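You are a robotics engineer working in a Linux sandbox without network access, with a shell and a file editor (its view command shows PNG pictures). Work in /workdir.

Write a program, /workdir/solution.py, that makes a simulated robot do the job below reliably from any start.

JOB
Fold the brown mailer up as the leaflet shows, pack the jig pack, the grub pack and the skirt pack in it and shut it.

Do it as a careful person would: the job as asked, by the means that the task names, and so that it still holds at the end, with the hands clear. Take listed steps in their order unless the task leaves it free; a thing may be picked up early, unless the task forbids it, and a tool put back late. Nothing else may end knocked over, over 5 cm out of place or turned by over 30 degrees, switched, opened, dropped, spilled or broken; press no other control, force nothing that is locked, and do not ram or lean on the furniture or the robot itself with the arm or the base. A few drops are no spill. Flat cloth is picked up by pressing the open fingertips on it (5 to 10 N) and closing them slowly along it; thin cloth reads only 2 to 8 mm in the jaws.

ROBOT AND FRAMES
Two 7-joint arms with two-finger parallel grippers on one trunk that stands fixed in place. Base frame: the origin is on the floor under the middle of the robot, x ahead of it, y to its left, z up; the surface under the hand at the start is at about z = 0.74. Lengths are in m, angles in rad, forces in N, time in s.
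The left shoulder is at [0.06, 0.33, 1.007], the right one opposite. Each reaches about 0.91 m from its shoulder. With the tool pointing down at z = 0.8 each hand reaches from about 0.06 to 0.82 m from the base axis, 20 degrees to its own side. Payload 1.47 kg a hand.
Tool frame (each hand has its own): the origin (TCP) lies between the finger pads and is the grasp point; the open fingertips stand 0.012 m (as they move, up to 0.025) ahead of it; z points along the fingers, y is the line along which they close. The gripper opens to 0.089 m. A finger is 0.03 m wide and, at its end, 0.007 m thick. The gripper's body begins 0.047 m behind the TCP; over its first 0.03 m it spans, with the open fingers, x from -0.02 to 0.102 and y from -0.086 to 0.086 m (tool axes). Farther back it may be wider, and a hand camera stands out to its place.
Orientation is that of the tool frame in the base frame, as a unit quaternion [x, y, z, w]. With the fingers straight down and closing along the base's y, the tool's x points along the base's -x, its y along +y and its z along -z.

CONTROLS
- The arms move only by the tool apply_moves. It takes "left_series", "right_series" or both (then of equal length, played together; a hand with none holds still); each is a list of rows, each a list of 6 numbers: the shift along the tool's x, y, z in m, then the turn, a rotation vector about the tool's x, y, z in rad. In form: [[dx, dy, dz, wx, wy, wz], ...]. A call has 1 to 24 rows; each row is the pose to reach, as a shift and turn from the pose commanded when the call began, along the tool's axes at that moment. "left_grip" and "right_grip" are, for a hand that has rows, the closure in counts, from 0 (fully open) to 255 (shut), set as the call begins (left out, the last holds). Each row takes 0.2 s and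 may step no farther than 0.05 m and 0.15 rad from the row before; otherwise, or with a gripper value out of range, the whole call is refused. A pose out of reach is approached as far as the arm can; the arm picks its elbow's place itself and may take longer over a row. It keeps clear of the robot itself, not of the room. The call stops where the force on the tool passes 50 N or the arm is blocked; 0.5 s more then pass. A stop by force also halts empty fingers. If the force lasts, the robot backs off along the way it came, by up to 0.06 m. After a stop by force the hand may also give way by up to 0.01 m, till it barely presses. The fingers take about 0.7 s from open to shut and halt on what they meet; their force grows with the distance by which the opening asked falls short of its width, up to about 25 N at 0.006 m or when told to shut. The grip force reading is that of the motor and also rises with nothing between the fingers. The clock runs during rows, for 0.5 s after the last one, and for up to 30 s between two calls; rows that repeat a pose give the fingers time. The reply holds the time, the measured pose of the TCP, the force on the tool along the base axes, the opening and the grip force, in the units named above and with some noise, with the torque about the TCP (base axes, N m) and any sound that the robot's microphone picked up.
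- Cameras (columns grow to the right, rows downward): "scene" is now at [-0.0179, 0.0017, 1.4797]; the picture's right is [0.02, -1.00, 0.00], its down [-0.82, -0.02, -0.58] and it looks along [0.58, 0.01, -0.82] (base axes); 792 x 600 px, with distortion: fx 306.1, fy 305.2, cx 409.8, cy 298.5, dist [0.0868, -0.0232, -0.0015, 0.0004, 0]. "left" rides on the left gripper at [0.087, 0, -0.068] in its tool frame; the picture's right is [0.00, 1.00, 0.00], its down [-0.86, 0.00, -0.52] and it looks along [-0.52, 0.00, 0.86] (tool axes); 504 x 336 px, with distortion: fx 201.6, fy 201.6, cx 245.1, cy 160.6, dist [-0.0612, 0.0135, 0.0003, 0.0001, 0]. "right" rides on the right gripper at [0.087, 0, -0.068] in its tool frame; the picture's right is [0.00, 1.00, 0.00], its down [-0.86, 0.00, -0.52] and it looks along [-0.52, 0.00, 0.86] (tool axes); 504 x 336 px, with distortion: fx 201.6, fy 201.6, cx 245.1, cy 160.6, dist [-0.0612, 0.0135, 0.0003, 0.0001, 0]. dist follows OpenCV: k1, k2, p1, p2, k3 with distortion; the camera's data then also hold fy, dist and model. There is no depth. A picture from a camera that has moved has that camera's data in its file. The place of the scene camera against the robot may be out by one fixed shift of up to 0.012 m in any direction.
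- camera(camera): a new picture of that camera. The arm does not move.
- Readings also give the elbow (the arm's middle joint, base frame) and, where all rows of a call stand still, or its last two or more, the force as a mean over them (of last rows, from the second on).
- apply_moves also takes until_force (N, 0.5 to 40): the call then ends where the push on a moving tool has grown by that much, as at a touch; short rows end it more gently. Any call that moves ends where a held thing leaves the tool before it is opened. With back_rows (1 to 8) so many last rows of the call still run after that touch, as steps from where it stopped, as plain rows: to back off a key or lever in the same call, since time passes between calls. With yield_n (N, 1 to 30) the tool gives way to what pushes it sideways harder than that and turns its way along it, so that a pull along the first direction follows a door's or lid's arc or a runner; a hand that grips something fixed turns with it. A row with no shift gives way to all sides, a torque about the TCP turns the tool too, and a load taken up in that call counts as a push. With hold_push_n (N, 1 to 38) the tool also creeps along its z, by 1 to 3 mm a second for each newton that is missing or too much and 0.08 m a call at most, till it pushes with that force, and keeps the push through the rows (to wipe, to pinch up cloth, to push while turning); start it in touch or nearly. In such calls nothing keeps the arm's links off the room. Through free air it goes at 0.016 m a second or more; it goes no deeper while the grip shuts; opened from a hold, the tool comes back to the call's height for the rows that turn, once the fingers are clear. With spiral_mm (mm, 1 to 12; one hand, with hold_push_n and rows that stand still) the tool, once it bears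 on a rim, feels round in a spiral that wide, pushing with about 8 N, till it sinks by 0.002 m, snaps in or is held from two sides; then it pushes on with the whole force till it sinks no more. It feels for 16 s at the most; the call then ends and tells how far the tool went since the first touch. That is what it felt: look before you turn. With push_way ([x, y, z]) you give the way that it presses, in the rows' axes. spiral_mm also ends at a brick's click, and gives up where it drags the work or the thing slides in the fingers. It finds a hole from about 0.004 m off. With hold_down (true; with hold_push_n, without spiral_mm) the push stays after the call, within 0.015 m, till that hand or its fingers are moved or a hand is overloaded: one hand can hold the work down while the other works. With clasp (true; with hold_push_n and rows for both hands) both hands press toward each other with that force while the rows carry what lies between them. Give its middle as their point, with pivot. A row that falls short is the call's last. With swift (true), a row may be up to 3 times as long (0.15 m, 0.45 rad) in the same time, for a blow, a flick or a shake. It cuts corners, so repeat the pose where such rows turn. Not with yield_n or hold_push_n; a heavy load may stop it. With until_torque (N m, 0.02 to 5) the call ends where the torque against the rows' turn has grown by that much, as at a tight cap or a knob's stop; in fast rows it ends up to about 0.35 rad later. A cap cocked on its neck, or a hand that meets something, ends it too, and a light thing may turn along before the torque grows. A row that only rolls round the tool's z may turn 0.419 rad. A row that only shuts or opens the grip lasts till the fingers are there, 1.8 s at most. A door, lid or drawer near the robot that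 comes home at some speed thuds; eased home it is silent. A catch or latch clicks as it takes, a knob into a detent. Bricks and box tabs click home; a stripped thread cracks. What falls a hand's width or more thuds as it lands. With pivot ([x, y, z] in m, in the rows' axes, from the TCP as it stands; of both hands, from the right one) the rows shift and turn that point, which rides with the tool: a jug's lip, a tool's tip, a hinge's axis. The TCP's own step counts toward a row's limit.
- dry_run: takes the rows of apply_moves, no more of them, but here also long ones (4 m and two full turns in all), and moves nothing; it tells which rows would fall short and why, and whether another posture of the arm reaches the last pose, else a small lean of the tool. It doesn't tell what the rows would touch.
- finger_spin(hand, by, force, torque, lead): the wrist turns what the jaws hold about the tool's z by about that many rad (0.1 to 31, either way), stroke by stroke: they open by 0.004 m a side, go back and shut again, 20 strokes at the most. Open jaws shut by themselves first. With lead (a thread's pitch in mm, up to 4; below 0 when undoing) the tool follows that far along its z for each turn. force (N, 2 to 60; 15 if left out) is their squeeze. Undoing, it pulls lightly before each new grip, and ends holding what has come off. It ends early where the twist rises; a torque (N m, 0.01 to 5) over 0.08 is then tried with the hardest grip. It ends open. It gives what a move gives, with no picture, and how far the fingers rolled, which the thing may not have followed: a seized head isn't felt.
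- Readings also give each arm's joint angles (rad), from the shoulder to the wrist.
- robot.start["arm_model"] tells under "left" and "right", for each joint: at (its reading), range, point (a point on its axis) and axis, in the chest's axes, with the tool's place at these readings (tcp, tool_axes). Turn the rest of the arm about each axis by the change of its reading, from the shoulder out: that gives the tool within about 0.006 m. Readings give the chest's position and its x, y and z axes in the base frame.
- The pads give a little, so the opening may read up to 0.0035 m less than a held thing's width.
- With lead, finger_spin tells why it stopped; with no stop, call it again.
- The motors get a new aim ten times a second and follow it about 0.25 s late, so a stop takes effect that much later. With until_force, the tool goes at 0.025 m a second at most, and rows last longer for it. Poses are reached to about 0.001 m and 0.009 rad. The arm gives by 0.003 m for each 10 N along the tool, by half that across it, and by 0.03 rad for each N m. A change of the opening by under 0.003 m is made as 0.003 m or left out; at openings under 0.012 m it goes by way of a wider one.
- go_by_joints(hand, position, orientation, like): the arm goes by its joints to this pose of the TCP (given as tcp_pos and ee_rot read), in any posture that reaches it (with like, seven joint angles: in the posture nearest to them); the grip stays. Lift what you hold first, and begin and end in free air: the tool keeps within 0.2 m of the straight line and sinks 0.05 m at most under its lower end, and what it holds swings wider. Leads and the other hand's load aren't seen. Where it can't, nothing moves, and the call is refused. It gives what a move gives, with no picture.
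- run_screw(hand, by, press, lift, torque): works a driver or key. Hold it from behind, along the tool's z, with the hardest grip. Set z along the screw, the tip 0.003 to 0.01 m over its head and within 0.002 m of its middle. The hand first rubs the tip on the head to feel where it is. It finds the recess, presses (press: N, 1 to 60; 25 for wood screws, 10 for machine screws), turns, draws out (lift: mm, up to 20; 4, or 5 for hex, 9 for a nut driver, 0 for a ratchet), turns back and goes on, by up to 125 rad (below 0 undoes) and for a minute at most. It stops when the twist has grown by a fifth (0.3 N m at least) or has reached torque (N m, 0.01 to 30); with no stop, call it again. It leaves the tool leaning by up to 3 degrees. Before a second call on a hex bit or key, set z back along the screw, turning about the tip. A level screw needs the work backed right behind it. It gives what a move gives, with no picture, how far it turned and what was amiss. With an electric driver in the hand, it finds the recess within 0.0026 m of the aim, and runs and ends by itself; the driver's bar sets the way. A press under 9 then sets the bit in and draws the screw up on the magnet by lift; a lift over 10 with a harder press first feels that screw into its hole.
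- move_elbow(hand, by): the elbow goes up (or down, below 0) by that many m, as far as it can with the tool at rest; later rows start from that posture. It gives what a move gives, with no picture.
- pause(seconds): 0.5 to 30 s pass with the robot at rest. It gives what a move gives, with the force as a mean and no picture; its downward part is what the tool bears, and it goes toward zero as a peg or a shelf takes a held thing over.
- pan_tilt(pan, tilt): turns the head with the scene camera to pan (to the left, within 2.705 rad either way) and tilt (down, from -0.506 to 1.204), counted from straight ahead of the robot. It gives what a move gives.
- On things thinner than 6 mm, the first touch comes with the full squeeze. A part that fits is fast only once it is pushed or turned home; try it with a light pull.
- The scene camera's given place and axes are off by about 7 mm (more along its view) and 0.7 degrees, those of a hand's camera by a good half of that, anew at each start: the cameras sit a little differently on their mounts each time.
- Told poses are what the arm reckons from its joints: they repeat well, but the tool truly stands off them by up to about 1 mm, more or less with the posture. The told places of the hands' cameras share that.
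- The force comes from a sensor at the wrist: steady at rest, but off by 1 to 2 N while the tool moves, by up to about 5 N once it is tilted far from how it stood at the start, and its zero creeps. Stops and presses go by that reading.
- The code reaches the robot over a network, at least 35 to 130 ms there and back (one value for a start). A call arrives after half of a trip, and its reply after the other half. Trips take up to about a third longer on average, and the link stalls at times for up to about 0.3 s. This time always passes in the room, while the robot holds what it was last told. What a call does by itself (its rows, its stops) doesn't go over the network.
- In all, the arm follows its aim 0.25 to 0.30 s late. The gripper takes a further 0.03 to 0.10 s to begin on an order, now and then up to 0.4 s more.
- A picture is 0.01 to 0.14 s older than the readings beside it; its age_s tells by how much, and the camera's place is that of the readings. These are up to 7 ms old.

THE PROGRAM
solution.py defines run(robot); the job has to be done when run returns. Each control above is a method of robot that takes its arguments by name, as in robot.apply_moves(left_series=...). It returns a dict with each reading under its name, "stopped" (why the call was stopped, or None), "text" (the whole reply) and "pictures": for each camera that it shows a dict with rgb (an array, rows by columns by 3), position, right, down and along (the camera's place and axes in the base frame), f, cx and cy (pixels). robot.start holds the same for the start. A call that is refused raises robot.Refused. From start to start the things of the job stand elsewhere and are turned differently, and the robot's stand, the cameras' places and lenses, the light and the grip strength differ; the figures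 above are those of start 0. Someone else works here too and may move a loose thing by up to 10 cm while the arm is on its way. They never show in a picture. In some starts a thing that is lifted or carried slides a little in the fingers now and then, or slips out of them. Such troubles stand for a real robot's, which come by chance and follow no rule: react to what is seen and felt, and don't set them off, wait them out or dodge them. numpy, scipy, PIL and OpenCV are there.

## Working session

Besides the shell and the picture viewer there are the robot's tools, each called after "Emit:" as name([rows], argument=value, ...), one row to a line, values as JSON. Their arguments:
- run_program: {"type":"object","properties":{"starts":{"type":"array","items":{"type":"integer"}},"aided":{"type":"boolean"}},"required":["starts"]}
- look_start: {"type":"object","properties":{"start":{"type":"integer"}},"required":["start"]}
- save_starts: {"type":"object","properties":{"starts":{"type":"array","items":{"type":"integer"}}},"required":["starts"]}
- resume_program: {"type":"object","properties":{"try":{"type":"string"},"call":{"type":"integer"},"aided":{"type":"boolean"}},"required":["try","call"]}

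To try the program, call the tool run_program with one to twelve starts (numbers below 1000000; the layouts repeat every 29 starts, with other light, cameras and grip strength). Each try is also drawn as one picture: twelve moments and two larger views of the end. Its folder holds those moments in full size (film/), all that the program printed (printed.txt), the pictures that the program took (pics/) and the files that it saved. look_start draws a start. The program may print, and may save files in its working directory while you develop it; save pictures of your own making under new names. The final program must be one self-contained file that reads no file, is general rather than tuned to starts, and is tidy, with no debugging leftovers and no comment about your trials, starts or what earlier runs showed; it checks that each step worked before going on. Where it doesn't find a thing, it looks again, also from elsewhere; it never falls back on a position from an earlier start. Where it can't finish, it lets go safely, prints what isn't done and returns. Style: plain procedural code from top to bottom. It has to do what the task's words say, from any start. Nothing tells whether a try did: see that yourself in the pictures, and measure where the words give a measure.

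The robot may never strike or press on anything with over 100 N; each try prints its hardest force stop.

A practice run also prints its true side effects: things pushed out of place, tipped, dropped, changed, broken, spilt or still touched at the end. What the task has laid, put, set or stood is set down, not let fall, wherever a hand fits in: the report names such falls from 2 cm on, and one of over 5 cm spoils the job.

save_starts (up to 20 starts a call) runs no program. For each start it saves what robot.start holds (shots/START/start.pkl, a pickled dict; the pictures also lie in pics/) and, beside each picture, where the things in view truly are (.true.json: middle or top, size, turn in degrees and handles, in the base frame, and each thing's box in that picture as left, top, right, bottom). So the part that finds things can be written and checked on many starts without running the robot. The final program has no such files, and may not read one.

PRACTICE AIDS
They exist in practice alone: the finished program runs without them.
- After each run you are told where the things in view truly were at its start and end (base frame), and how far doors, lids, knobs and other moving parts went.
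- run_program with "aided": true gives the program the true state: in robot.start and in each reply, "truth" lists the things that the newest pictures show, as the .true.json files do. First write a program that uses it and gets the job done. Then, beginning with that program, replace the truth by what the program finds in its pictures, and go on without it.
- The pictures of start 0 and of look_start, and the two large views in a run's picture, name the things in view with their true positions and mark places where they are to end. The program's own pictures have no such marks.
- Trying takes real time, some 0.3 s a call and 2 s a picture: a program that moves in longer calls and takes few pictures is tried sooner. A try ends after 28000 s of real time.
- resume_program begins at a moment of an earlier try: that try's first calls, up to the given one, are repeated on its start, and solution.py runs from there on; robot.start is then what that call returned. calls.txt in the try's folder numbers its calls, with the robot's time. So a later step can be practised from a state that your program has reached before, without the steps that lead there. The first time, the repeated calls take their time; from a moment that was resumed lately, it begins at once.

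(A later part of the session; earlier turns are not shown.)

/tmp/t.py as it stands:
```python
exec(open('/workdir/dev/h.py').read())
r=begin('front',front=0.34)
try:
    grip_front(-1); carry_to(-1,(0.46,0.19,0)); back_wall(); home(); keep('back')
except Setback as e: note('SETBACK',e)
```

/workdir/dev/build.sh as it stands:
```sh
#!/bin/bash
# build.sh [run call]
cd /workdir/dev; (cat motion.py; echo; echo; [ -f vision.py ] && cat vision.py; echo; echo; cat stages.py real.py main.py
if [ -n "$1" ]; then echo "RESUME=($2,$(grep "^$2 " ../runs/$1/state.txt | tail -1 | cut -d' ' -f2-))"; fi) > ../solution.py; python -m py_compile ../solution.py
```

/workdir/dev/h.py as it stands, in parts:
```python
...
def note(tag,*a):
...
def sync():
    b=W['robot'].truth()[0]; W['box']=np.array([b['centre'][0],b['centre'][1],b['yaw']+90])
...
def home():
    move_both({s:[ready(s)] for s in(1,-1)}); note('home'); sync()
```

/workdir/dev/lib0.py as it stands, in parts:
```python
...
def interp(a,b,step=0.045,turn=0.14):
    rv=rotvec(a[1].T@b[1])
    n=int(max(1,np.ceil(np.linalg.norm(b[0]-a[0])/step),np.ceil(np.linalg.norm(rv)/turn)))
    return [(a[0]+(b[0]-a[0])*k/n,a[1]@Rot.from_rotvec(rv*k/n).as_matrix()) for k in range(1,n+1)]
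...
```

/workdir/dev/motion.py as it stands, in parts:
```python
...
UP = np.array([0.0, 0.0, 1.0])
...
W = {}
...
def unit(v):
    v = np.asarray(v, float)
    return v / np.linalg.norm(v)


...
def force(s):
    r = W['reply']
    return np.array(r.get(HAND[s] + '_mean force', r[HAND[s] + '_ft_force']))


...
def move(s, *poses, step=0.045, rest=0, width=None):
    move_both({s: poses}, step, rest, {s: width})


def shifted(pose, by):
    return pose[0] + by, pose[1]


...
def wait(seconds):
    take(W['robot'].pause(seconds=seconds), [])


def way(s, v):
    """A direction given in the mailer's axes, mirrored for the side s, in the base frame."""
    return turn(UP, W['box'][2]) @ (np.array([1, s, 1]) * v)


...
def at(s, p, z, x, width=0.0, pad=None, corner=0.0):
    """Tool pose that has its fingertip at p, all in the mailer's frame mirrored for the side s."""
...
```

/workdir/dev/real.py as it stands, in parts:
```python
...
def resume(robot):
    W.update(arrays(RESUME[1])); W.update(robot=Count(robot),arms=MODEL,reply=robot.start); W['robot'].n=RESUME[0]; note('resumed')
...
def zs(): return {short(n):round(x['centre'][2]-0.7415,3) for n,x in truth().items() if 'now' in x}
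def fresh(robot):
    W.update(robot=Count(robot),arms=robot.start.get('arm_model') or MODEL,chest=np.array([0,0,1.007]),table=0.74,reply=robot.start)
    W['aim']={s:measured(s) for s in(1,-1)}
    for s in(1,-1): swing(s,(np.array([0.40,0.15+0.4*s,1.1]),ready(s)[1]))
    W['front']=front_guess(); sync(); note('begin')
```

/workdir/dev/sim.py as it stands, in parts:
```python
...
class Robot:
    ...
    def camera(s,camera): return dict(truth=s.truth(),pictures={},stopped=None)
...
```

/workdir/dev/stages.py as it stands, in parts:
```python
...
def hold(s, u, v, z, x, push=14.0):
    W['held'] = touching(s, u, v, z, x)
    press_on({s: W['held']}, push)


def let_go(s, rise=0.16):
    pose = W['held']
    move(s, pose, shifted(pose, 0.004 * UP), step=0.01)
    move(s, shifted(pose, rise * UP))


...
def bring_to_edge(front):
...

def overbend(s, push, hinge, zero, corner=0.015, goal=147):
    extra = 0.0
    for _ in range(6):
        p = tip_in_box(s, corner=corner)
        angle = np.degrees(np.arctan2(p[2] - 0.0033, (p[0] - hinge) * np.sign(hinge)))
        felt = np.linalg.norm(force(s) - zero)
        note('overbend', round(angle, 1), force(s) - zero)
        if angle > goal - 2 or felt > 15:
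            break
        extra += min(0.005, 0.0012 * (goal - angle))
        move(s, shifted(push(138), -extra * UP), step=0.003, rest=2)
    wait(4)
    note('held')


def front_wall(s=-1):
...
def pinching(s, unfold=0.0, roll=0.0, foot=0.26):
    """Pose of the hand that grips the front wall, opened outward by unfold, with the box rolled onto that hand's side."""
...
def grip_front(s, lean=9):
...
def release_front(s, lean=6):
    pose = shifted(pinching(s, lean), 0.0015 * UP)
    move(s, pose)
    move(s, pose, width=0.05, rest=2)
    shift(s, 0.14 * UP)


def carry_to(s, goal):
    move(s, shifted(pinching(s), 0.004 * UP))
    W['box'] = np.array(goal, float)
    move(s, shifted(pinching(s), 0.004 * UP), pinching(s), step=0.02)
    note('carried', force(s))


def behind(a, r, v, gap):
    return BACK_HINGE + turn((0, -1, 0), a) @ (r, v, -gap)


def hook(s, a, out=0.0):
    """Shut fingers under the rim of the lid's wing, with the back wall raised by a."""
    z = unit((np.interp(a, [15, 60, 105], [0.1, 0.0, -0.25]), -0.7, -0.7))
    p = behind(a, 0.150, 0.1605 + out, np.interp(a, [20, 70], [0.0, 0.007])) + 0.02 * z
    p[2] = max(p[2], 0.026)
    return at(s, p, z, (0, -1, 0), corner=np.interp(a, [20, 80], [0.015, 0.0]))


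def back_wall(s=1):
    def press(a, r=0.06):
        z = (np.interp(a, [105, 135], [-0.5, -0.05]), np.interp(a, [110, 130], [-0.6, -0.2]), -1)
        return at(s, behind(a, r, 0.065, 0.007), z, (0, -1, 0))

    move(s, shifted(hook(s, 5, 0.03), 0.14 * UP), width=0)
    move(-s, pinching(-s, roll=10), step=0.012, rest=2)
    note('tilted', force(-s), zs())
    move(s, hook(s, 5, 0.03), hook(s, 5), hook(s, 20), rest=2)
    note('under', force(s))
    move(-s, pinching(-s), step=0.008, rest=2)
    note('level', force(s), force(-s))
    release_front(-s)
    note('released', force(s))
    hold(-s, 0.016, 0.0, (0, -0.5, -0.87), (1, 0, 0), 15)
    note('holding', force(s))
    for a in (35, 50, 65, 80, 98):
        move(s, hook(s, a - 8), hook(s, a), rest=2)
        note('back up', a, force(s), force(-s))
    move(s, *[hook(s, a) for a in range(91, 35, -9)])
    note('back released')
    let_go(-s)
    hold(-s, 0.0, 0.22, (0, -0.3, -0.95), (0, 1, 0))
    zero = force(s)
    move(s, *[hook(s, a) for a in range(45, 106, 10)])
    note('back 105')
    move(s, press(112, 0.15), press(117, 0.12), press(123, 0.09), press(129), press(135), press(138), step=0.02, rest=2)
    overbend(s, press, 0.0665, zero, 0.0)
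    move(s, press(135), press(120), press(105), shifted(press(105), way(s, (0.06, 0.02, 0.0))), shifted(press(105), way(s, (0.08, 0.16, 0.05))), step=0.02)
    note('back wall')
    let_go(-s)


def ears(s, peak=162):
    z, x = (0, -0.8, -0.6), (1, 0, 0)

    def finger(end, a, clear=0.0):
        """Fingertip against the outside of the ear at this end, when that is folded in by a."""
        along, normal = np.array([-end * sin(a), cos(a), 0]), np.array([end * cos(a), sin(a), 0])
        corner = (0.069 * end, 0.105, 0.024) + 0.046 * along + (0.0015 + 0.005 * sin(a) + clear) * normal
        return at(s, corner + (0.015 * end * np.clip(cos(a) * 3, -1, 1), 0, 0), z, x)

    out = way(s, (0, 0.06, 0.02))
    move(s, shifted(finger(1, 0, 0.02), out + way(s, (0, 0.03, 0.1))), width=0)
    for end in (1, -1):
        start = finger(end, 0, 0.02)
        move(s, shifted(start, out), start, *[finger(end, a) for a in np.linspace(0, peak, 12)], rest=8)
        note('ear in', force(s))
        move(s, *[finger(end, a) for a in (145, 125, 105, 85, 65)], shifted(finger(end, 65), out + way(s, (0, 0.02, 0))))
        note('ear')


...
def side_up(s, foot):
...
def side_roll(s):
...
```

```bash
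cd /workdir/dev; python - <<'E'
s=open('stages.py').read()
old=s[s.index("def hook(s, a, out=0.0):"):s.index("def ears(s")]
new='''def hook(s, a, out=0.0):
    """Shut fingers under the side edge of the tuck flap, with the back wall raised by a."""
    z = unit((np.interp(a, [15, 60, 105], [0.25, 0.15, -0.15]), -0.82, -0.57))
    p = behind(a, 0.222, 0.0925 + out, np.interp(a, [20, 70], [0.0, 0.007])) + 0.025 * z
    p[2] = max(p[2], 0.028)
    return at(s, p, z, (0, -1, 0), corner=np.interp(a, [20, 80], [0.015, 0.0]))


def back_wall(s=1):
    def press(a, r=0.06):
        z = (np.interp(a, [105, 135], [-0.5, -0.05]), np.interp(a, [110, 130], [-0.6, -0.2]), -1)
        return at(s, behind(a, r, 0.065, 0.007), z, (0, -1, 0))

    move(s, shifted(hook(s, 5, 0.04), 0.14 * UP), width=0)
    move(s, hook(s, 5, 0.04))
    move(-s, pinching(-s, roll=12), step=0.012, rest=2)
    note('tilted', force(-s), zs())
    move(s, hook(s, 5), hook(s, 11), rest=2)
    note('under', force(s))
    move(-s, pinching(-s), step=0.008, rest=2)
    note('level', force(s), force(-s))
    release_front(-s)
    note('released', force(s))
    hold(-s, 0.0, 0.05, (0.15, -0.5, -0.85), (0, 1, 0), 15)
    note('holding', force(s))
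    for a in (35, 50, 65, 80, 95):
        move(s, hook(s, a - 8), hook(s, a), rest=2)
        note('back up', a, force(s), force(-s))
    move(s, *[hook(s, a) for a in range(87, 30, -9)])
    note('back released')
    let_go(-s)
    hold(-s, 0.0, 0.22, (0, -0.3, -0.95), (0, 1, 0))
    zero = force(s)
    move(s, *[hook(s, a) for a in range(45, 106, 10)])
    note('back 105')
    move(s, press(110, 0.21), press(112, 0.15), press(117, 0.12), press(123, 0.09), press(129), press(135), press(138), step=0.02, rest=2)
    overbend(s, press, 0.0665, zero, 0.0)
    move(s, press(135), press(120), press(105), shifted(press(105), way(s, (0.06, 0.02, 0.0))), shifted(press(105), way(s, (0.08, 0.16, 0.05))), step=0.02)
    note('back wall')
    let_go(-s)


'''
s=s.replace(old,new)
open('stages.py','w').write(s)
E
python /tmp/t.py 2>&1 | cut -c1-260 | head -70
```

```text
 71.0 gripped [-0.   -0.01 -0.14] 0.0027 FW=81 (0.446, 0.19, 0.4, 0.0) || front wall|R tip 11N, front wall|R link ~5mm
 73.6 upright [-0.0004 -0.0005 -0.002 ] FW=90 || front wall|R tip 5N, front wall|R link ~5mm
 75.4 carried [-1.6 -0.   3.3] (0.459, 0.19, 0.0, 0.0) || front wall|R tip 6N, front wall|R link ~5mm
 82.0 tilted [-0.    0.04 -0.19] {'LLW': np.float64(0.057), 'TF': np.float64(0.026)} FW=86 RLW=1 ROW=1 RWT=2 RIW=2 (0.46, 0.184, 0.8, 12.1) || front wall|R tip 6N, front wall|R link ~5mm
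 83.4 under [ 0.7  1.5 -0.1] FW=89 BW=1 lid=1 LLW=2 RLW=-0 ROW=0 RWT=0 RIW=0 (0.46, 0.182, -0.2, 11.3) || front wall|R tip 9N, front wall|R link ~5mm, L body|L lid wing 5N
 85.6 level [-0.4  2.5 -0.7] [ 0.6 -3.5  3.3] FW=104 BW=2 LLW=3 (0.459, 0.186, -1.4, 13.7) || front wall|R tip 18N, L body|L lid wing 3N, front wall|R link ~5mm
 89.0 released [ 0.1  0.1 -0.3] FW=80 BW=1 LLW=2 (0.458, 0.185, -1.6, 14.9) || front wall|R tip 17N, L body|L lid wing 2N, front wall|R link ~5mm
 99.2 holding [ 0.4  1.1 -2. ] BW=17 lid=8 LLW=12 (0.461, 0.184, -2.7, 0.0) || L body|L lid wing 2N
100.8 back up 35 [0. 0. 0.] [ 3.5 -2.5 19.2] BW=13 lid=-1 LLW=-0 (0.464, 0.182, -4.9, 0.0) || L body|L lid wing 4N
102.2 back up 50 [0. 0. 0.] [ 2.7 -1.9 19.2]  || 
103.6 back up 65 [0. 0. 0.] [ 2.2 -1.5 19.2]  || 
105.0 back up 80 [0. 0. 0.] [ 1.7 -1.1 19.2]  || 
106.4 back up 95 [0. 0. 0.] [ 1.4 -0.9 19.2]  || 
108.4 back released  || 
119.4 back 105 (0.464, 0.182, -5.0, 0.0) || front wall|R body ~2mm, R body|R front ear ~4mm
123.4 overbend 132.5 [0. 0. 0.]  || 
124.8 overbend 136.0 [0. 0. 0.]  || 
126.2 overbend 139.9 [0. 0. 0.]  || 
127.6 overbend 144.4 [0. 0. 0.]  || 
129.0 overbend 147.5 [0. 0. 0.]  || 
133.0 held  || 
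137.2 back wall  || 
143.0 home (0.466, 0.182, -5.0, 12.3) || 
```

```bash
cd /workdir/dev; python - <<'E'
s=open('stages.py').read()
s=s.replace("z = unit((np.interp(a, [15, 60, 105], [0.25, 0.15, -0.15]), -0.82, -0.57))","z = unit((np.interp(a, [15, 60, 105], [-0.05, 0.05, -0.1]), -0.82, -0.57))")
s=s.replace("behind(a, 0.222, 0.0925 + out","behind(a, 0.236, 0.0925 + out")
s=s.replace("hold(-s, 0.0, 0.22, (0, -0.3, -0.95), (0, 1, 0))","hold(-s, 0.0, 0.235, (0, -0.4, -0.92), (0, 1, 0))")
s=s.replace("press(110, 0.21)","press(110, 0.23)")
s=s.replace('''    W['box'] = np.array(goal, float)
    move(s, shifted(pinching(s), 0.004 * UP), pinching(s), step=0.02)
''','''    start, path = W['box'], []
    for k in np.linspace(0, 1, 7)[1:]:
        W['box'] = start + k * (goal - start)
        path.append(shifted(pinching(s), 0.004 * UP))
    move(s, *path, pinching(s), step=0.02)
''')
open('stages.py','w').write(s)
E
sed -i 's/(0.46,0.19,0))/(0.48,0.17,20))/' /tmp/t.py
python /tmp/t.py 2>&1 | cut -c1-260 | head -70
```

```text
 71.0 gripped [-0.   -0.01 -0.14] 0.0027 FW=81 (0.446, 0.19, 0.4, 0.0) || front wall|R tip 11N, front wall|R link ~5mm
 73.6 upright [-0.0004 -0.0005 -0.002 ] FW=90 || front wall|R tip 5N, front wall|R link ~5mm
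 76.4 carried [-0.9  0.6  3.3] (0.479, 0.17, 19.8, 0.0) || front wall|R tip 6N, front wall|R link ~5mm
 82.2 tilted [-0.02  0.04 -0.19] {'LLW': np.float64(0.057), 'TF': np.float64(0.026)} FW=86 RLW=1 ROW=1 RWT=2 RIW=2 (0.481, 0.164, 20.8, 12.1) || front wall|R tip 6N, front wall|R link ~5mm
 83.6 under [ 0.02  0.03 -0.1 ] (0.481, 0.164, 20.9, 11.9) || front wall|R tip 5N, front wall|R link ~5mm, L tip|tuck flap 0N
 85.8 level [-0.4  0.7 -0.4] [ 0.8 -1.8  3. ] FW=94 BW=2 lid=2 RLW=-0 ROW=0 RWT=-0 RIW=-0 (0.48, 0.168, 19.6, 4.3) || front wall|R tip 8N, L tip|tuck flap 1N, front wall|R link ~5mm
 89.2 released [ 0.04  0.09 -0.3 ] FW=80 BW=1 (0.48, 0.168, 19.5, 5.4) || front wall|R tip 8N, L tip|tuck flap 1N, front wall|R link ~5mm
 99.4 holding [-0.   0.2 -0.8] BW=7 lid=6 TF=1 (0.481, 0.168, 19.4, 0.0) || L tip|tuck flap 1N
101.0 back up 35 [-0.3  1.1 -1.6] [ 1.5  0.7 16.4] BW=28 lid=10 (0.481, 0.168, 19.1, 0.0) || L tip|tuck flap 2N, L rib|tuck flap 2N
102.4 back up 50 [-0.   1.5 -1.5] [ 1.7  0.  16.4] BW=45 (0.482, 0.168, 18.7, 0.0) || L rib|tuck flap 2N
103.8 back up 65 [ 0.4  1.5 -1.2] [ 1.7 -0.3 16.4] BW=61 (0.482, 0.168, 18.5, 0.0) || L rib|tuck flap 3N
105.2 back up 80 [ 0.6  1.  -0.6] [ 1.3 -0.3 16.4] BW=77 lid=8 || L rib|tuck flap 3N
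106.6 back up 95 [ 0.7  0.6 -0.3] [ 1.  -0.2 16.4] BW=93 lid=7 || L rib|tuck flap 1N
108.6 back released BW=40 lid=-1 TF=-0 || L rib|tuck flap 1N
119.8 back 105 BW=105 lid=6 ROW=1 RWT=1 RIW=1 (0.48, 0.167, 18.9, 3.4) || L tip|tuck flap 0N, L rib|tuck flap 1N, L tip|lid 1N
124.0 overbend 130.8 [1.1 0.4 3.5] BW=133 lid=1 LBE=-2 RBE=-2 ROW=-0 RWT=-0 (0.478, 0.166, 19.4, 0.0) || L tip|lid 3N, L tip|tuck flap 2N, back wall|L tip 3N
125.4 overbend 133.5 [1.2 0.4 5.1] BW=135 LBE=-3 RBE=-3 || back wall|L tip 5N
126.8 overbend 136.0 [1.5 0.5 7.6] BW=138 LBE=-4 RBE=-4 (0.478, 0.166, 19.5, 0.0) || back wall|L tip 7N
128.2 overbend 138.3 [ 1.8  0.6 11.2] BW=140 LBE=-6 RBE=-6 (0.477, 0.166, 19.5, 0.0) || back wall|L tip 10N
129.6 overbend 140.3 [ 2.1  0.7 15.6] BW=142 LBE=-8 RBE=-8 || back wall|L tip 14N
133.6 held  || back wall|L tip 14N
137.8 back wall BW=74 lid=-0 LBE=-0 RBE=-0 (0.47, 0.163, 21.3, 0.0) || back wall|L tip 14N, back wall|L rib 2N, L body|lid ~2mm, L body|L lid wing 1N
143.2 home  || 
```

```bash
cd /workdir/dev; cat > main.py <<'E'
def main(robot):
    fresh(robot)
    bring_to_edge(W['front']); note('at edge')
    front_wall(); sync()
    grip_front(-1); carry_to(-1,(np.clip(0.46,W['front']+0.11,W['front']+0.19),0.17,20)); note('carried')
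    back_wall(); home()
E
./build.sh
```

```text
(no output)
```

Emit:
run_program(starts=[2,14,15,9], aided=true)

```text
start 2: the program ran to its end; ended at 174 s after 91 calls; force stops 0; side effects: none; picture: runs/030_start2/film.png
truly, at the start (base frame, m): brown mailer middle [0.571, 0.018, 0.741], turned -54.0 degrees; jig pack middle [0.603, -0.318, 0.76], turned 94.0 degrees; brown mailer inside top [0.574, 0.02, 0.743], turned -54.0 degrees; grub pack middle [0.523, -0.327, 0.76], turned 97.0 degrees; skirt pack middle [0.444, -0.337, 0.76], turned 100.0 degrees; brown mailer left outer wall middle [0.486, 0.135, 0.741], turned to 0.0 degrees (shut 90.0, open 0.0); brown mailer left wall top middle [0.462, 0.168, 0.741], turned to 0.0 degrees (shut 90.0, open 0.0); brown mailer left front ear middle [0.409, 0.067, 0.741], turned to -0.0 degrees (shut 90.0, open 0.0); brown mailer left back ear middle [0.574, 0.187, 0.741], turned to 0.0 degrees (shut 90.0, open 0.0); brown mailer left inner wall middle [0.439, 0.199, 0.741], turned to 0.0 degrees (shut 90.0, open 0.0); brown mailer front wall middle [0.488, -0.042, 0.741], turned to 0.0 degrees (shut 90.0, open 0.0); brown mailer back wall middle [0.654, 0.079, 0.741], turned to -0.0 degrees (shut 90.0, open 0.0); brown mailer left lid wing middle [0.664, 0.239, 0.741], turned to 0.0 degrees (shut 90.0, open 0.0); brown mailer lid middle [0.736, 0.138, 0.741], turned to 0.0 degrees (shut 90.0, open 0.0); brown mailer right outer wall middle [0.656, -0.099, 0.741], turned to 0.0 degrees (shut 90.0, open 0.0); brown mailer right front ear middle [0.568, -0.151, 0.741], turned to -0.0 degrees (shut 90.0, open 0.0)
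truly, at the end (base frame, m): brown mailer middle [0.464, 0.165, 0.742], turned -74.0 degrees; jig pack middle [0.603, -0.318, 0.76], turned 94.0 degrees; brown mailer inside top [0.468, 0.166, 0.743], turned -74.0 degrees; grub pack middle [0.523, -0.327, 0.76], turned 97.0 degrees; skirt pack middle [0.444, -0.337, 0.76], turned 100.0 degrees; brown mailer left lid wing middle [0.601, 0.336, 0.822], turned to 0.9 degrees (shut 90.0, open 0.0); brown mailer right front ear middle [0.432, 0.015, 0.776], turned to -8.8 degrees (shut 90.0, open 0.0); brown mailer left inner wall middle [0.401, 0.38, 0.742], turned to -0.0 degrees (shut 90.0, open 0.0); brown mailer left wall top middle [0.412, 0.343, 0.742], turned to -0.1 degrees (shut 90.0, open 0.0); brown mailer left front ear middle [0.355, 0.273, 0.776], turned to -8.8 degrees (shut 90.0, open 0.0); brown mailer left back ear middle [0.518, 0.322, 0.762], turned to 0.0 degrees (shut 90.0, open 0.0); brown mailer left outer wall middle [0.423, 0.304, 0.742], turned to 0.1 degrees (shut 90.0, open 0.0); brown mailer right inner wall middle [0.528, -0.05, 0.742], turned to 0.1 degrees (shut 90.0, open 0.0); brown mailer right wall top middle [0.517, -0.012, 0.742], turned to -0.1 degrees (shut 90.0, open 0.0); brown mailer right outer wall middle [0.506, 0.026, 0.742], turned to 0.0 degrees (shut 90.0, open 0.0); brown mailer lid middle [0.636, 0.216, 0.821], turned to 0.3 degrees (shut 90.0, open 0.0)
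truly, parts that move: brown mailer left outer wall turns from 90 (shut) to 0 (open) degrees: 0 at the start, 0 to 0.1 on the way, 0.1 at the end; brown mailer left wall top turns from 90 (shut) to 0 (open) degrees: 0 at the start, -0.1 to 0 on the way, -0.1 at the end; brown mailer left front ear turns from 90 (shut) to 0 (open) degrees: -0 at the start, -22.5 to -0 on the way, -8.8 at the end; brown mailer left back ear turns from 90 (shut) to 0 (open) degrees: 0 at the start, 0 to 0.1 on the way, 0 at the end; brown mailer left inner wall turns from 90 (shut) to 0 (open) degrees: 0 at the start, 0 to 0.1 on the way, -0 at the end; brown mailer front wall turns from 90 (shut) to 0 (open) degrees: 0 at the start, 0 to 144.8 on the way, 85 at the end; brown mailer back wall turns from 90 (shut) to 0 (open) degrees: -0 at the start, -0 to 92.3 on the way, 35 at the end; brown mailer left lid wing turns from 90 (shut) to 0 (open) degrees: 0 at the start, 0 to 1 on the way, 0.9 at the end

start 14: the program ran to its end; ended at 158 s after 79 calls; force stops 0; side effects: none; picture: runs/030_start14/film.png
truly, at the start (base frame, m): brown mailer middle [0.602, 0.224, 0.741], turned -144.0 degrees; jig pack middle [0.506, -0.274, 0.76], turned -84.0 degrees; brown mailer inside top [0.604, 0.221, 0.743], turned -144.0 degrees; grub pack middle [0.585, -0.261, 0.76], turned -81.0 degrees; skirt pack middle [0.664, -0.248, 0.76], turned -77.0 degrees; brown mailer right wall top middle [0.451, 0.117, 0.741], turned to 0.0 degrees (shut 90.0, open 0.0); brown mailer right inner wall middle [0.42, 0.094, 0.741], turned to 0.0 degrees (shut 90.0, open 0.0); brown mailer right outer wall middle [0.484, 0.14, 0.741], turned to 0.0 degrees (shut 90.0,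 open 0.0); order board middle [0.585, -0.261, 0.746], turned -81.0 degrees; brown mailer right front ear middle [0.433, 0.228, 0.741], turned to -0.0 degrees (shut 90.0, open 0.0); brown mailer right back ear middle [0.551, 0.063, 0.741], turned to 0.0 degrees (shut 90.0, open 0.0); brown mailer front wall middle [0.542, 0.308, 0.741], turned to 0.0 degrees (shut 90.0, open 0.0); brown mailer back wall middle [0.662, 0.14, 0.741], turned to -0.0 degrees (shut 90.0, open 0.0); brown mailer right lid wing middle [0.62, -0.015, 0.741], turned to 0.0 degrees (shut 90.0, open 0.0); brown mailer lid middle [0.721, 0.058, 0.741], turned to 0.0 degrees (shut 90.0, open 0.0); brown mailer left outer wall middle [0.72, 0.308, 0.741], turned to 0.0 degrees (shut 90.0, open 0.0)
truly, at the end (base frame, m): brown mailer middle [0.464, 0.167, 0.742], turned -74.0 degrees; jig pack middle [0.506, -0.274, 0.76], turned -84.0 degrees; brown mailer inside top [0.467, 0.168, 0.743], turned -74.0 degrees; grub pack middle [0.585, -0.261, 0.76], turned -81.0 degrees; skirt pack middle [0.664, -0.248, 0.76], turned -77.0 degrees; brown mailer left lid wing middle [0.602, 0.336, 0.821], turned to 1.1 degrees (shut 90.0, open 0.0); brown mailer right front ear middle [0.429, 0.017, 0.776], turned to -10.3 degrees (shut 90.0, open 0.0); brown mailer left inner wall middle [0.402, 0.382, 0.742], turned to 0.0 degrees (shut 90.0, open 0.0); brown mailer left front ear middle [0.355, 0.276, 0.776], turned to -10.3 degrees (shut 90.0, open 0.0); brown mailer left wall top middle [0.413, 0.344, 0.742], turned to 0.3 degrees (shut 90.0, open 0.0); brown mailer left back ear middle [0.518, 0.323, 0.762], turned to 0.0 degrees (shut 90.0, open 0.0); brown mailer left outer wall middle [0.424, 0.306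, 0.742], turned to 0.0 degrees (shut 90.0, open 0.0); brown mailer right inner wall middle [0.525, -0.049, 0.742], turned to 0.1 degrees (shut 90.0, open 0.0); brown mailer right wall top middle [0.514, -0.011, 0.742], turned to -0.1 degrees (shut 90.0, open 0.0); brown mailer right outer wall middle [0.503, 0.027, 0.742], turned to 0.0 degrees (shut 90.0, open 0.0); order board middle [0.585, -0.261, 0.746], turned -81.0 degrees
truly, parts that move: brown mailer right wall top turns from 90 (shut) to 0 (open) degrees: 0 at the start, -0.1 to 1.1 on the way, -0.1 at the end; brown mailer right inner wall turns from 90 (shut) to 0 (open) degrees: 0 at the start, 0 to 0.9 on the way, 0.1 at the end; brown mailer right outer wall turns from 90 (shut) to 0 (open) degrees: 0 at the start, 0 to 2.7 on the way, 0 at the end; brown mailer right front ear turns from 90 (shut) to 0 (open) degrees: -0 at the start, -25.4 to -0 on the way, -10.3 at the end; brown mailer right back ear turns from 90 (shut) to 0 (open) degrees: 0 at the start, 0 to 0.6 on the way, 0.5 at the end; brown mailer front wall turns from 90 (shut) to 0 (open) degrees: 0 at the start, 0 to 145.8 on the way, 85.6 at the end; brown mailer back wall turns from 90 (shut) to 0 (open) degrees: -0 at the start, -0.3 to 92.3 on the way, 34.9 at the end; brown mailer right lid wing turns from 90 (shut) to 0 (open) degrees: 0 at the start, 0 to 1.3 on the way, 1.2 at the end

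start 15: the program ran to its end; ended at 53 s after 27 calls; force stops 0; side effects: lure box is still touched; picture: runs/030_start15/film.png
truly, at the start (base frame, m): brown mailer middle [0.461, 0.234, 0.741], turned -61.0 degrees; jig pack middle [0.556, -0.248, 0.76], turned 79.0 degrees; brown mailer inside top [0.464, 0.236, 0.743], turned -61.0 degrees; grub pack middle [0.477, -0.237, 0.76], turned 82.0 degrees; skirt pack middle [0.398, -0.226, 0.76], turned 85.0 degrees; brown mailer back wall middle [0.551, 0.284, 0.741], turned to -0.0 degrees (shut 90.0, open 0.0); brown mailer front wall middle [0.371, 0.184, 0.741], turned to 0.0 degrees (shut 90.0, open 0.0); brown mailer left outer wall middle [0.39, 0.361, 0.741], turned to 0.0 degrees (shut 90.0, open 0.0); order board middle [0.477, -0.237, 0.746], turned 82.0 degrees; brown mailer right outer wall middle [0.532, 0.107, 0.741], turned to 0.0 degrees (shut 90.0, open 0.0); brown mailer left back ear middle [0.484, 0.401, 0.741], turned to 0.0 degrees (shut 90.0, open 0.0); brown mailer right back ear middle [0.616, 0.165, 0.741], turned to 0.0 degrees (shut 90.0, open 0.0); brown mailer left front ear middle [0.306, 0.303, 0.741], turned to -0.0 degrees (shut 90.0, open 0.0); brown mailer left wall top middle [0.371, 0.396, 0.741], turned to 0.0 degrees (shut 90.0, open 0.0); brown mailer right front ear middle [0.438, 0.067, 0.741], turned to -0.0 degrees (shut 90.0, open 0.0); brown mailer lid middle [0.64, 0.333, 0.741], turned to 0.0 degrees (shut 90.0, open 0.0)
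truly, at the end (base frame, m): brown mailer middle [0.346, 0.193, 0.741], turned -90.0 degrees; jig pack middle [0.556, -0.248, 0.76], turned 79.0 degrees; brown mailer inside top [0.35, 0.193, 0.743], turned -90.0 degrees; grub pack middle [0.477, -0.237, 0.76], turned 82.0 degrees; skirt pack middle [0.398, -0.226, 0.76], turned 85.0 degrees; brown mailer right front ear middle [0.244, 0.058, 0.742], turned to 0.0 degrees (shut 90.0, open 0.0); brown mailer front wall middle [0.243, 0.193, 0.742], turned to 0.0 degrees (shut 90.0, open 0.0); brown mailer back wall middle [0.449, 0.193, 0.741], turned to 0.0 degrees (shut 90.0, open 0.0); brown mailer left outer wall middle [0.346, 0.338, 0.741], turned to 0.0 degrees (shut 90.0, open 0.0); brown mailer left back ear middle [0.447, 0.328, 0.742], turned to 0.0 degrees (shut 90.0, open 0.0); brown mailer right outer wall middle [0.345, 0.048, 0.742], turned to 0.0 degrees (shut 90.0, open 0.0); brown mailer left front ear middle [0.244, 0.328, 0.742], turned to 0.0 degrees (shut 90.0, open 0.0); brown mailer right back ear middle [0.447, 0.057, 0.742], turned to 0.0 degrees (shut 90.0, open 0.0); brown mailer left wall top middle [0.346, 0.377, 0.742], turned to 0.4 degrees (shut 90.0, open 0.0); brown mailer lid middle [0.55, 0.192, 0.741], turned to -0.0 degrees (shut 90.0, open 0.0); brown mailer right wall top middle [0.345, 0.008, 0.742], turned to -0.1 degrees (shut 90.0, open 0.0)
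truly, parts that move: brown mailer back wall turns from 90 (shut) to 0 (open) degrees: -0 at the start, -0 to -0 on the way, 0 at the end; brown mailer front wall turns from 90 (shut) to 0 (open) degrees: 0 at the start, 0 to 0 on the way, 0 at the end; brown mailer left outer wall turns from 90 (shut) to 0 (open) degrees: 0 at the start, 0 to 0 on the way, 0 at the end; brown mailer right outer wall turns from 90 (shut) to 0 (open) degrees: 0 at the start, 0 to 0 on the way, 0 at the end; brown mailer left back ear turns from 90 (shut) to 0 (open) degrees: 0 at the start, 0 to 0 on the way, 0 at the end; brown mailer right back ear turns from 90 (shut) to 0 (open) degrees: 0 at the start, 0 to 0 on the way, 0 at the end; brown mailer left front ear turns from 90 (shut) to 0 (open) degrees: -0 at the start, -0 to -0 on the way, 0 at the end; brown mailer left wall top turns from 90 (shut) to 0 (open) degrees: 0 at the start, 0 to 0.4 on the way, 0.4 at the end

start 9: the program ran to its end; ended at 156 s after 81 calls; force stops 0; side effects: none; picture: runs/030_start9/film.png
truly, at the start (base frame, m): brown mailer middle [0.573, 0.24, 0.741], turned -78.0 degrees; jig pack middle [0.682, -0.175, 0.76], turned -175.0 degrees; brown mailer inside top [0.577, 0.241, 0.743], turned -78.0 degrees; grub pack middle [0.694, -0.254, 0.76], turned -172.0 degrees; skirt pack middle [0.705, -0.334, 0.76], turned -168.0 degrees; brown mailer front wall middle [0.472, 0.219, 0.741], turned to 0.0 degrees (shut 90.0, open 0.0); brown mailer left front ear middle [0.446, 0.352, 0.741], turned to -0.0 degrees (shut 90.0, open 0.0); brown mailer right front ear middle [0.501, 0.087, 0.741], turned to -0.0 degrees (shut 90.0, open 0.0); brown mailer left outer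 wall middle [0.543, 0.382, 0.741], turned to 0.0 degrees (shut 90.0, open 0.0); brown mailer right outer wall middle [0.602, 0.098, 0.741], turned to 0.0 degrees (shut 90.0, open 0.0); brown mailer left wall top middle [0.535, 0.421, 0.741], turned to 0.0 degrees (shut 90.0, open 0.0); brown mailer back wall middle [0.674, 0.261, 0.741], turned to -0.0 degrees (shut 90.0, open 0.0); brown mailer right wall top middle [0.61, 0.059, 0.741], turned to 0.0 degrees (shut 90.0, open 0.0); brown mailer left inner wall middle [0.527, 0.46, 0.741], turned to 0.0 degrees (shut 90.0, open 0.0); brown mailer left back ear middle [0.645, 0.393, 0.741], turned to 0.0 degrees (shut 90.0, open 0.0); brown mailer right inner wall middle [0.618, 0.021, 0.741], turned to 0.0 degrees (shut 90.0, open 0.0)
truly, at the end (base frame, m): brown mailer middle [0.496, 0.164, 0.741], turned -72.0 degrees; jig pack middle [0.682, -0.175, 0.76], turned -175.0 degrees; brown mailer inside top [0.5, 0.165, 0.743], turned -72.0 degrees; grub pack middle [0.694, -0.254, 0.76], turned -172.0 degrees; skirt pack middle [0.705, -0.334, 0.76], turned -168.0 degrees; brown mailer left lid wing middle [0.527, 0.306, 0.88], turned to 1.3 degrees (shut 90.0, open 0.0); brown mailer tuck flap middle [0.572, 0.189, 0.977], turned to -0.7 degrees (shut 90.0, open 0.0); brown mailer right front ear middle [0.468, 0.013, 0.776], turned to -8.0 degrees (shut 90.0, open 0.0); brown mailer left inner wall middle [0.426, 0.377, 0.742], turned to 0.1 degrees (shut 90.0, open 0.0); brown mailer left back ear middle [0.525, 0.315, 0.776], turned to -11.5 degrees (shut 90.0, open 0.0); brown mailer left front ear middle [0.383, 0.269, 0.776], turned to -8.0 degrees (shut 90.0, open 0.0); brown mailer right lid wing middle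 [0.605, 0.069, 0.88], turned to 1.1 degrees (shut 90.0, open 0.0); brown mailer left wall top middle [0.438, 0.34, 0.742], turned to 0.3 degrees (shut 90.0, open 0.0); brown mailer lid middle [0.567, 0.187, 0.879], turned to 1.0 degrees (shut 90.0, open 0.0); brown mailer left outer wall middle [0.45, 0.302, 0.742], turned to 0.0 degrees (shut 90.0, open 0.0); brown mailer right inner wall middle [0.566, -0.049, 0.742], turned to 0.1 degrees (shut 90.0, open 0.0)
truly, parts that move: brown mailer front wall turns from 90 (shut) to 0 (open) degrees: 0 at the start, 0 to 144.4 on the way, 84.6 at the end; brown mailer left front ear turns from 90 (shut) to 0 (open) degrees: -0 at the start, -21.5 to -0 on the way, -8 at the end; brown mailer right front ear turns from 90 (shut) to 0 (open) degrees: -0 at the start, -21.5 to -0 on the way, -8 at the end; brown mailer left outer wall turns from 90 (shut) to 0 (open) degrees: 0 at the start, 0 to 0.1 on the way, 0 at the end; brown mailer right outer wall turns from 90 (shut) to 0 (open) degrees: 0 at the start, -0.1 to 2.8 on the way, 0 at the end; brown mailer left wall top turns from 90 (shut) to 0 (open) degrees: 0 at the start, 0 to 0.3 on the way, 0.3 at the end; brown mailer back wall turns from 90 (shut) to 0 (open) degrees: -0 at the start, -0 to 148.3 on the way, 148.3 at the end; brown mailer right wall top turns from 90 (shut) to 0 (open) degrees: 0 at the start, -0.1 to 1.4 on the way, -0.1 at the end
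```

```bash
cd /workdir; for r in runs/030*; do echo $r; cut -c1-220 $r/log.txt; done
```

```text
runs/030_start14
   NOTE #3 taken : 
front 0.3380000000000002
  9.6 #4 begin brow(0.602, 0.224, 0.741, -54.0, 0) jig (0.506, -0.274, 0.76, 6.0, 0) grub(0.585, -0.261, 0.76, 9.0, 0) skir(0.664, -0.248, 0.76, 13.0, 0)
 18.4 #9 touch {1: array([ 0.    ,  0.    , -0.0001]), -1: array([0.    , 0.    , 0.0006])} 
 25.6 #12 slid [ 3.3 -0.3  5.8] [-2.  -0.4  6.9] {1: 1, -1: -1} brow(0.515, 0.22, 0.741, -13.0, 0)
 34.6 #18 touch {1: array([0.    , 0.    , 0.0002]), -1: array([0.    , 0.    , 0.0006])} brow(0.514, 0.22, 0.741, -13.0, 0)
 40.0 #20 slid [0.7 5.2 0. ] [-0.7 -5.   1.6] {1: 1, -1: 1} brow(0.448, 0.196, 0.742, 1.0, 0)
 41.6 #21 at edge brow(0.451, 0.196, 0.742, 1.0, 0)
 55.6 #28 front 25 [-2.8 -0.8 -3.6] FW=24
 59.4 #29 overbend 135.9 [-3.4 -2.8  3.4] brow(0.452, 0.196, 0.741, 1.0, 0) FW=135 RFE=-1 LFE=-1
 60.8 #30 overbend 138.7 [-2.4 -3.9  7.2] FW=138 RFE=-6 LFE=-6
 62.2 #31 overbend 141.0 [-1.9 -2.9  9.3] FW=140 RFE=-10 LFE=-10
 63.6 #32 overbend 143.7 [-2.3 -3.6 11.7] FW=143 RFE=-16 LFE=-16
 65.0 #33 overbend 146.4 [-1.8 -3.  13.6] FW=145 RFE=-23 LFE=-23
 69.6 #34 held RFE=-25 LFE=-25
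 71.9 #35 front wall FW=86 RFE=-10 LFE=-10
 81.3 #40 gripped [-0.17  0.09  0.3 ] 0.0028 brow(0.453, 0.196, 0.742, 1.0, 0) FW=81
 83.9 #42 upright [-0.0003 -0.0002 -0.0009] FW=90
 86.9 #44 carried [1.1 0.8 0.8] brow(0.461, 0.17, 0.741, 20.0, 0)
 86.9 #44 carried 
 94.3 #47 tilted [0.9 1.5 1.1] {'FW': 0.088, 'RFE': 0.059, 'LLW': 0.059, 'ROW': 0.02, 'TF': 0.026, 'RWT': 0.013, 'lid': 0.033, 'RIW': 0.008, 'LFE': 0.115, 'BW': 0.04, 'RBE': 0.013} brow(0.462, 0.165, 0.79, 20.0, 13) FW=8
 95.7 #48 under [ 0.7 -0.3 -0.1] 
 97.9 #49 level [ 0.6  0.1 -0.7] [0.8 0.1 2.7] brow(0.461, 0.17, 0.748, 19.0, 5) FW=95 LLW=1 ROW=1 lid=2 BW=2
101.7 #52 released [ 1.  -0.8  0.1] brow(0.459, 0.169, 0.748, 19.0, 5) FW=86 RLW=1
111.9 #56 holding [ 1.1 -0.5 -0.6] brow(0.46, 0.167, 0.741, 18.0, 0) BW=7 lid=5
113.5 #57 back up 35 [ 1.3  0.5 -0.8] [ 0.4 -0.6 13.5] brow(0.462, 0.166, 0.741, 18.0, 0) BW=27 lid=12
114.9 #58 back up 50 [ 1.4  0.2 -0.4] [ 0.8 -1.1 13.4] brow(0.463, 0.166, 0.741, 17.0, 0) BW=43
116.3 #59 back up 65 [ 0.5  1.5 -0.7] [ 1.  -1.2 13.5] brow(0.463, 0.166, 0.742, 17.0, 0) BW=59 TF=1
117.7 #60 back up 80 [ 0.2  2.8 -0.5] [ 0.2 -1.9 15. ] brow(0.463, 0.166, 0.744, 17.0, 1) BW=75 lid=10
119.2 #61 back up 95 [ 0.5  3.1 -1.1] [-0.1 -2.6 16. ] brow(0.463, 0.166, 0.745, 17.0, 2) BW=92 ROW=2 TF=-1 lid=9
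121.3 #62 back released brow(0.464, 0.166, 0.741, 16.0, 0) ROW=0 BW=36 TF=1 lid=0
133.3 #69 back 105 brow(0.464, 0.167, 0.742, 16.0, 0) RWT=-0
138.3 #70 overbend 131.9 [-0.1  0.4 -0.1] 
139.7 #71 overbend 136.2 [-0.2  0.4  0.1] 
141.1 #72 overbend 140.0 [-0.4 -0.  -0.1] 
142.6 #73 overbend 144.6 [-0.1   0.   -0.09] 
143.8 #74 overbend 147.4 [0.18 0.28 0.08] 
148.3 #75 held 
152.6 #76 back wall 
158.1 #79 home 
real 283 s
runs/030_start15
   NOTE #3 taken : 
front 0.24000000000000007
  9.2 #4 begin brow(0.461, 0.234, 0.741, 29.0, 0) jig (0.556, -0.248, 0.76, 169.0, 0) grub(0.477, -0.237, 0.76, 172.0, 0) skir(0.398, -0.226, 0.76, 175.0, 0)
 20.3 #10 touch {1: array([0.    , 0.    , 0.0005]), -1: array([0.    , 0.    , 0.0003])} 
 28.1 #13 slid [-0.4 -1.2  6.3] [2.3 1.5 5.1] {1: 1, -1: 1} brow(0.392, 0.202, 0.741, 11.0, 0)
 35.5 #18 touch {1: array([0.    , 0.    , 0.0006]), -1: array([0.    , 0.    , 0.0006])} brow(0.392, 0.201, 0.742, 11.0, 0)
 39.2 #20 slid [ 0.  -0.1  0.5] [ 0.1 -0.4 -0. ] {1: 1, -1: 1} brow(0.345, 0.193, 0.742, 0.0, 0)
 40.8 #21 at edge 
   NOTE #27 right hand out of reach, approached as far as the arm can : row 10 (row 10: the arm would meet the robot's body; short by 0.002 m and 0.07 rad)
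 52.8 #27 SETBACK a pose was out of reach [-2.2  0.  16.5] [ 0.4 -0.4  0.1] brow(0.346, 0.193, 0.741, 0.0, 0)
real 83 s
runs/030_start2
   NOTE #3 taken : 
front 0.3440000000000002
  9.1 #4 begin brow(0.571, 0.018, 0.741, 36.0, 0) jig (0.603, -0.318, 0.76, 184.0, 0) grub(0.523, -0.327, 0.76, 187.0, 0) skir(0.444, -0.337, 0.76, 190.0, 0)
 19.1 #10 touch {1: array([0.   , 0.   , 0.001]), -1: array([ 0.    ,  0.    , -0.0005])} 
 26.8 #13 slid [-0.04  0.08  0.23] [ 0.8 -0.4  5.7] {1: -1, -1: 1} brow(0.511, 0.113, 0.741, 3.0, 0)
 36.7 #20 touch {1: array([0.    , 0.    , 0.0009]), -1: array([ 0.    ,  0.    , -0.0005])} 
 42.2 #22 slid [ 0.13 -0.02  0.12] [ 1.  -1.4  5.4] {1: 1, -1: 1} brow(0.462, 0.154, 0.742, 4.0, 0)
 53.0 #29 touch {1: array([0.   , 0.   , 0.001]), -1: array([ 0.    ,  0.    , -0.0004])} 
 56.9 #31 slid [ 0.26  0.14 -0.05] [ 0.8 -1.1  4. ] {1: 1, -1: 1} brow(0.451, 0.175, 0.742, 1.0, 0)
 59.2 #32 at edge 
 73.4 #39 front 25 [-2.  -0.4 -2.3] brow(0.451, 0.175, 0.741, 1.0, 0) FW=26
 77.2 #40 overbend 136.4 [-2.4 -2.1  3.1] brow(0.453, 0.175, 0.741, 2.0, 0) FW=134
 78.5 #41 overbend 139.1 [-1.4 -3.5  7. ] FW=137 RFE=-4 LFE=-4
 79.9 #42 overbend 141.7 [-0.9 -3.9  9.2] FW=140 RFE=-9 LFE=-9
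 81.3 #43 overbend 144.4 [-1.4 -3.2 10.8] FW=142 RFE=-15 LFE=-15
 82.6 #44 overbend 146.7 [-1.4 -4.2 12.6] FW=144 RFE=-20 LFE=-20
 87.2 #45 held RFE=-22 LFE=-22
 90.1 #46 front wall FW=85 LFE=-9 RFE=-9
 99.0 #51 gripped [-0.05 -0.02  0.25] 0.0032 brow(0.455, 0.175, 0.742, 2.0, 0) FW=81
102.7 #54 upright [-0.0005 -0.0008 -0.0025] brow(0.455, 0.174, 0.742, 2.0, 0) FW=90
105.4 #56 carried [-0.5 -0.1  1.5] brow(0.462, 0.169, 0.742, 20.0, 0)
105.4 #56 carried 
111.2 #59 tilted [ 0.1 -0.6 -1.5] {'FW': 0.088, 'RFE': 0.059, 'LLW': 0.059, 'ROW': 0.02, 'TF': 0.026, 'RWT': 0.013, 'lid': 0.033, 'RIW': 0.008, 'LFE': 0.115, 'BW': 0.041} brow(0.463, 0.164, 0.79, 20.0, 13) FW=86 ROW=2 RW
112.5 #60 under [1.7 1.4 0. ] brow(0.462, 0.164, 0.789, 20.0, 13) RIW=1
114.7 #61 level [ 0.1  0.5 -0.1] [ 0.8 -0.4  1.1] brow(0.462, 0.17, 0.747, 19.0, 4) FW=94 LLW=1 ROW=1 lid=2 BW=2
118.6 #64 released [0.7 0.3 0.1] brow(0.462, 0.168, 0.746, 19.0, 4) FW=85 RLW=1
128.8 #68 holding [ 0.6 -0.  -0.7] brow(0.461, 0.166, 0.741, 19.0, 0) BW=6 lid=5
130.4 #69 back up 35 [ 0.9  1.2 -0.2] [-0.1 -0.8 13.1] brow(0.463, 0.166, 0.741, 18.0, 0) BW=27 lid=11
131.8 #70 back up 50 [1.2 1.  0.2] [ 0.4 -1.  13. ] BW=43
133.1 #71 back up 65 [0.6 1.6 0.1] [ 1.  -1.2 12.8] brow(0.464, 0.166, 0.741, 17.0, 0) BW=59
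134.5 #72 back up 80 [0.  3.3 0.3] [ 0.2 -1.8 14. ] brow(0.465, 0.165, 0.743, 17.0, 1) BW=74 TF=1 lid=10
135.9 #73 back up 95 [ 0.3  3.2 -0.6] [-0.6 -2.4 15.5] brow(0.465, 0.165, 0.745, 17.0, 2) BW=92 ROW=2 TF=-0 lid=8
138.0 #74 back released brow(0.465, 0.165, 0.741, 17.0, 0) ROW=0 BW=35 TF=1 lid=0
150.0 #81 back 105 brow(0.465, 0.165, 0.742, 16.0, 0) RWT=-0
154.1 #82 overbend 132.0 [-0.5  0.2  0.1] 
156.3 #83 overbend 136.5 [-0.5  0.1 -0. ] 
157.7 #84 overbend 139.8 [-0.4 -0.  -0.2] 
159.0 #85 overbend 144.8 [-0.4  0.2 -0.1] 
160.2 #86 overbend 147.1 [-0.4  0.  -0.2] 
164.7 #87 held 
168.7 #88 back wall 
174.2 #91 home brow(0.464, 0.165, 0.742, 16.0, 0)
real 303 s
runs/030_start9
   NOTE #3 taken : 
front 0.40800000000000025
  9.6 #4 begin brow(0.573, 0.24, 0.741, 12.0, 0) jig (0.682, -0.175, 0.76, -85.0, 0) grub(0.694, -0.254, 0.76, -82.0, 0) skir(0.705, -0.334, 0.76, -78.0, 0)
 17.9 #9 touch {1: array([0.    , 0.    , 0.0008]), -1: array([0.    , 0.    , 0.0003])} 
 25.0 #11 slid [-0.3  0.2  5.3] [ 0.4 -0.1 -0.4] {1: 1, -1: 1} brow(0.504, 0.206, 0.742, -1.0, 0)
 35.6 #19 touch {1: array([0.   , 0.   , 0.001]), -1: array([0.    , 0.    , 0.0003])} brow(0.504, 0.207, 0.742, -1.0, 0)
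 39.4 #21 slid [0.25 0.05 0.21] [-0.21 -0.03 -0.1 ] {1: 1, -1: 1} brow(0.495, 0.193, 0.742, 0.0, 0)
 41.1 #22 at edge brow(0.495, 0.193, 0.741, 0.0, 0)
 55.1 #29 front 25 [-2.  -0.6 -3.5] brow(0.496, 0.193, 0.742, 0.0, 0) FW=24
 58.9 #30 overbend 136.2 [-2.9  1.2  2.1] brow(0.497, 0.192, 0.741, 1.0, 0) FW=134
 60.3 #31 overbend 138.6 [-2.6 -0.   5.7] FW=137 RFE=-4 LFE=-4
 61.7 #32 overbend 141.3 [-2.6  0.1  7.9] FW=139 RFE=-9 LFE=-9
 63.1 #33 overbend 144.6 [-2.4 -0.5 10.1] FW=142 RFE=-15 LFE=-15
 64.2 #34 overbend 146.2 [-2.5 -1.4 11.7] FW=144 RFE=-19 LFE=-19
 68.8 #35 held RFE=-22 LFE=-22
 71.2 #36 front wall FW=85 LFE=-8 RFE=-8
 80.4 #41 gripped [-0.1 -0.   0.4] 0.0031 brow(0.498, 0.193, 0.742, 1.0, 0) FW=81
 83.0 #43 upright [-0.0003 -0.0002 -0.0018] brow(0.499, 0.193, 0.742, 1.0, 0) FW=90
 85.8 #45 carried [-0.4 -1.3  2.6] brow(0.502, 0.17, 0.741, 20.0, 0)
 85.8 #45 carried 
 91.7 #48 tilted [-0.6  0.   0. ] {'FW': 0.088, 'RFE': 0.059, 'LLW': 0.058, 'ROW': 0.019, 'TF': 0.026, 'RWT': 0.013, 'lid': 0.033, 'RIW': 0.008, 'LFE': 0.114, 'BW': 0.04, 'RBE': 0.013} brow(0.503, 0.164, 0.789, 20.0, 13)
 93.1 #49 under [ 1.2  2.4 -0.6] brow(0.502, 0.164, 0.789, 20.0, 12)
 95.3 #50 level [-0.2  1.4 -0.8] [ 0.2 -0.4  1.4] brow(0.503, 0.17, 0.747, 19.0, 4) FW=94 LLW=1 ROW=1 lid=2 BW=2
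 99.6 #53 released [-0.1  1.1 -0.5] brow(0.501, 0.169, 0.747, 19.0, 4) FW=85 RLW=1
111.0 #58 holding [ 0.3  1.5 -1.3] brow(0.501, 0.168, 0.741, 19.0, 0) BW=7 lid=5
112.6 #59 back up 35 [ 0.4  2.1 -1.1] [-1.  -1.6 14.8] brow(0.503, 0.168, 0.741, 18.0, 0) BW=28 lid=12
114.0 #60 back up 50 [ 0.8  2.1 -0.6] [-0.1 -1.1 14.5] brow(0.504, 0.168, 0.741, 18.0, 0) BW=44
115.4 #61 back up 65 [-0.1  2.4 -1.5] [ 0.5 -1.3 14.1] brow(0.505, 0.167, 0.741, 17.0, 0) BW=60
116.8 #62 back up 80 [-0.5  3.6 -0.8] [-0.1 -2.2 15.3] brow(0.505, 0.167, 0.744, 17.0, 1) BW=76 TF=1 lid=10
118.2 #63 back up 95 [ 0.1  3.9 -2. ] [-0.5 -2.9 16.5] brow(0.505, 0.167, 0.745, 17.0, 2) BW=93 ROW=2 TF=-1 lid=9
120.4 #64 back released brow(0.506, 0.167, 0.741, 16.0, 0) ROW=0 BW=36 TF=1 lid=0
132.1 #71 back 105 brow(0.505, 0.167, 0.752, 16.0, 4) ROW=2 RBE=-2 TF=-1 lid=7
136.3 #72 overbend 129.0 [2.3 0.  6.1] brow(0.503, 0.167, 0.741, 17.0, 0) RWT=-0 LBE=-4 BW=138 lid=1 ROW=-0 RBE=-4
137.7 #73 overbend 131.5 [ 1.  -0.2  8.8] LBE=-8 BW=140 RBE=-8
139.1 #74 overbend 133.2 [ 1.   0.  10.1] LBE=-12 BW=142 RBE=-12
140.5 #75 overbend 135.3 [ 1.2  1.  13.3] LBE=-17 BW=144 RBE=-17
141.9 #76 overbend 137.8 [ 0.9  0.3 16.6] LBE=-22 BW=146 RBE=-22
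146.4 #77 held LBE=-28 BW=148 RBE=-28
150.6 #78 back wall brow(0.496, 0.164, 0.742, 18.0, 0) RBE=-11 LBE=-12
156.0 #81 home brow(0.496, 0.164, 0.741, 18.0, 0)
real 281 s
```

```bash
cd /workdir/dev; python - <<'E'
s=open('stages.py').read()
s=s.replace("""    let_go(-s)
    hold(-s, 0.0, 0.235""","""    let_go(-s)
    sync()
    hold(-s, 0.0, 0.235""")
s=s.replace("goal=147","goal=145").replace("felt > 15","felt > 12")
open('stages.py','w').write(s)
E
cat > main.py <<'E'
def main(robot):
    resume(robot); W['robot'].camera(camera='scene'); wait(0.5); sync(); note('seen')
    grip_front(-1); carry_to(-1,(0.50,0.19,0)); ears(1); release_front(-1); home()
    grip_front(1); carry_to(1,(0.50,0.25,0)); ears(-1); note('ears done')
    W['robot'].camera(camera='right'); W['robot'].camera(camera='left'); W['robot'].camera(camera='scene'); wait(0.5)
    side_up(-1,0.26); note('side up'); side_roll(-1)
E
./build.sh 030_start9 81
```

```text
(no output)
```

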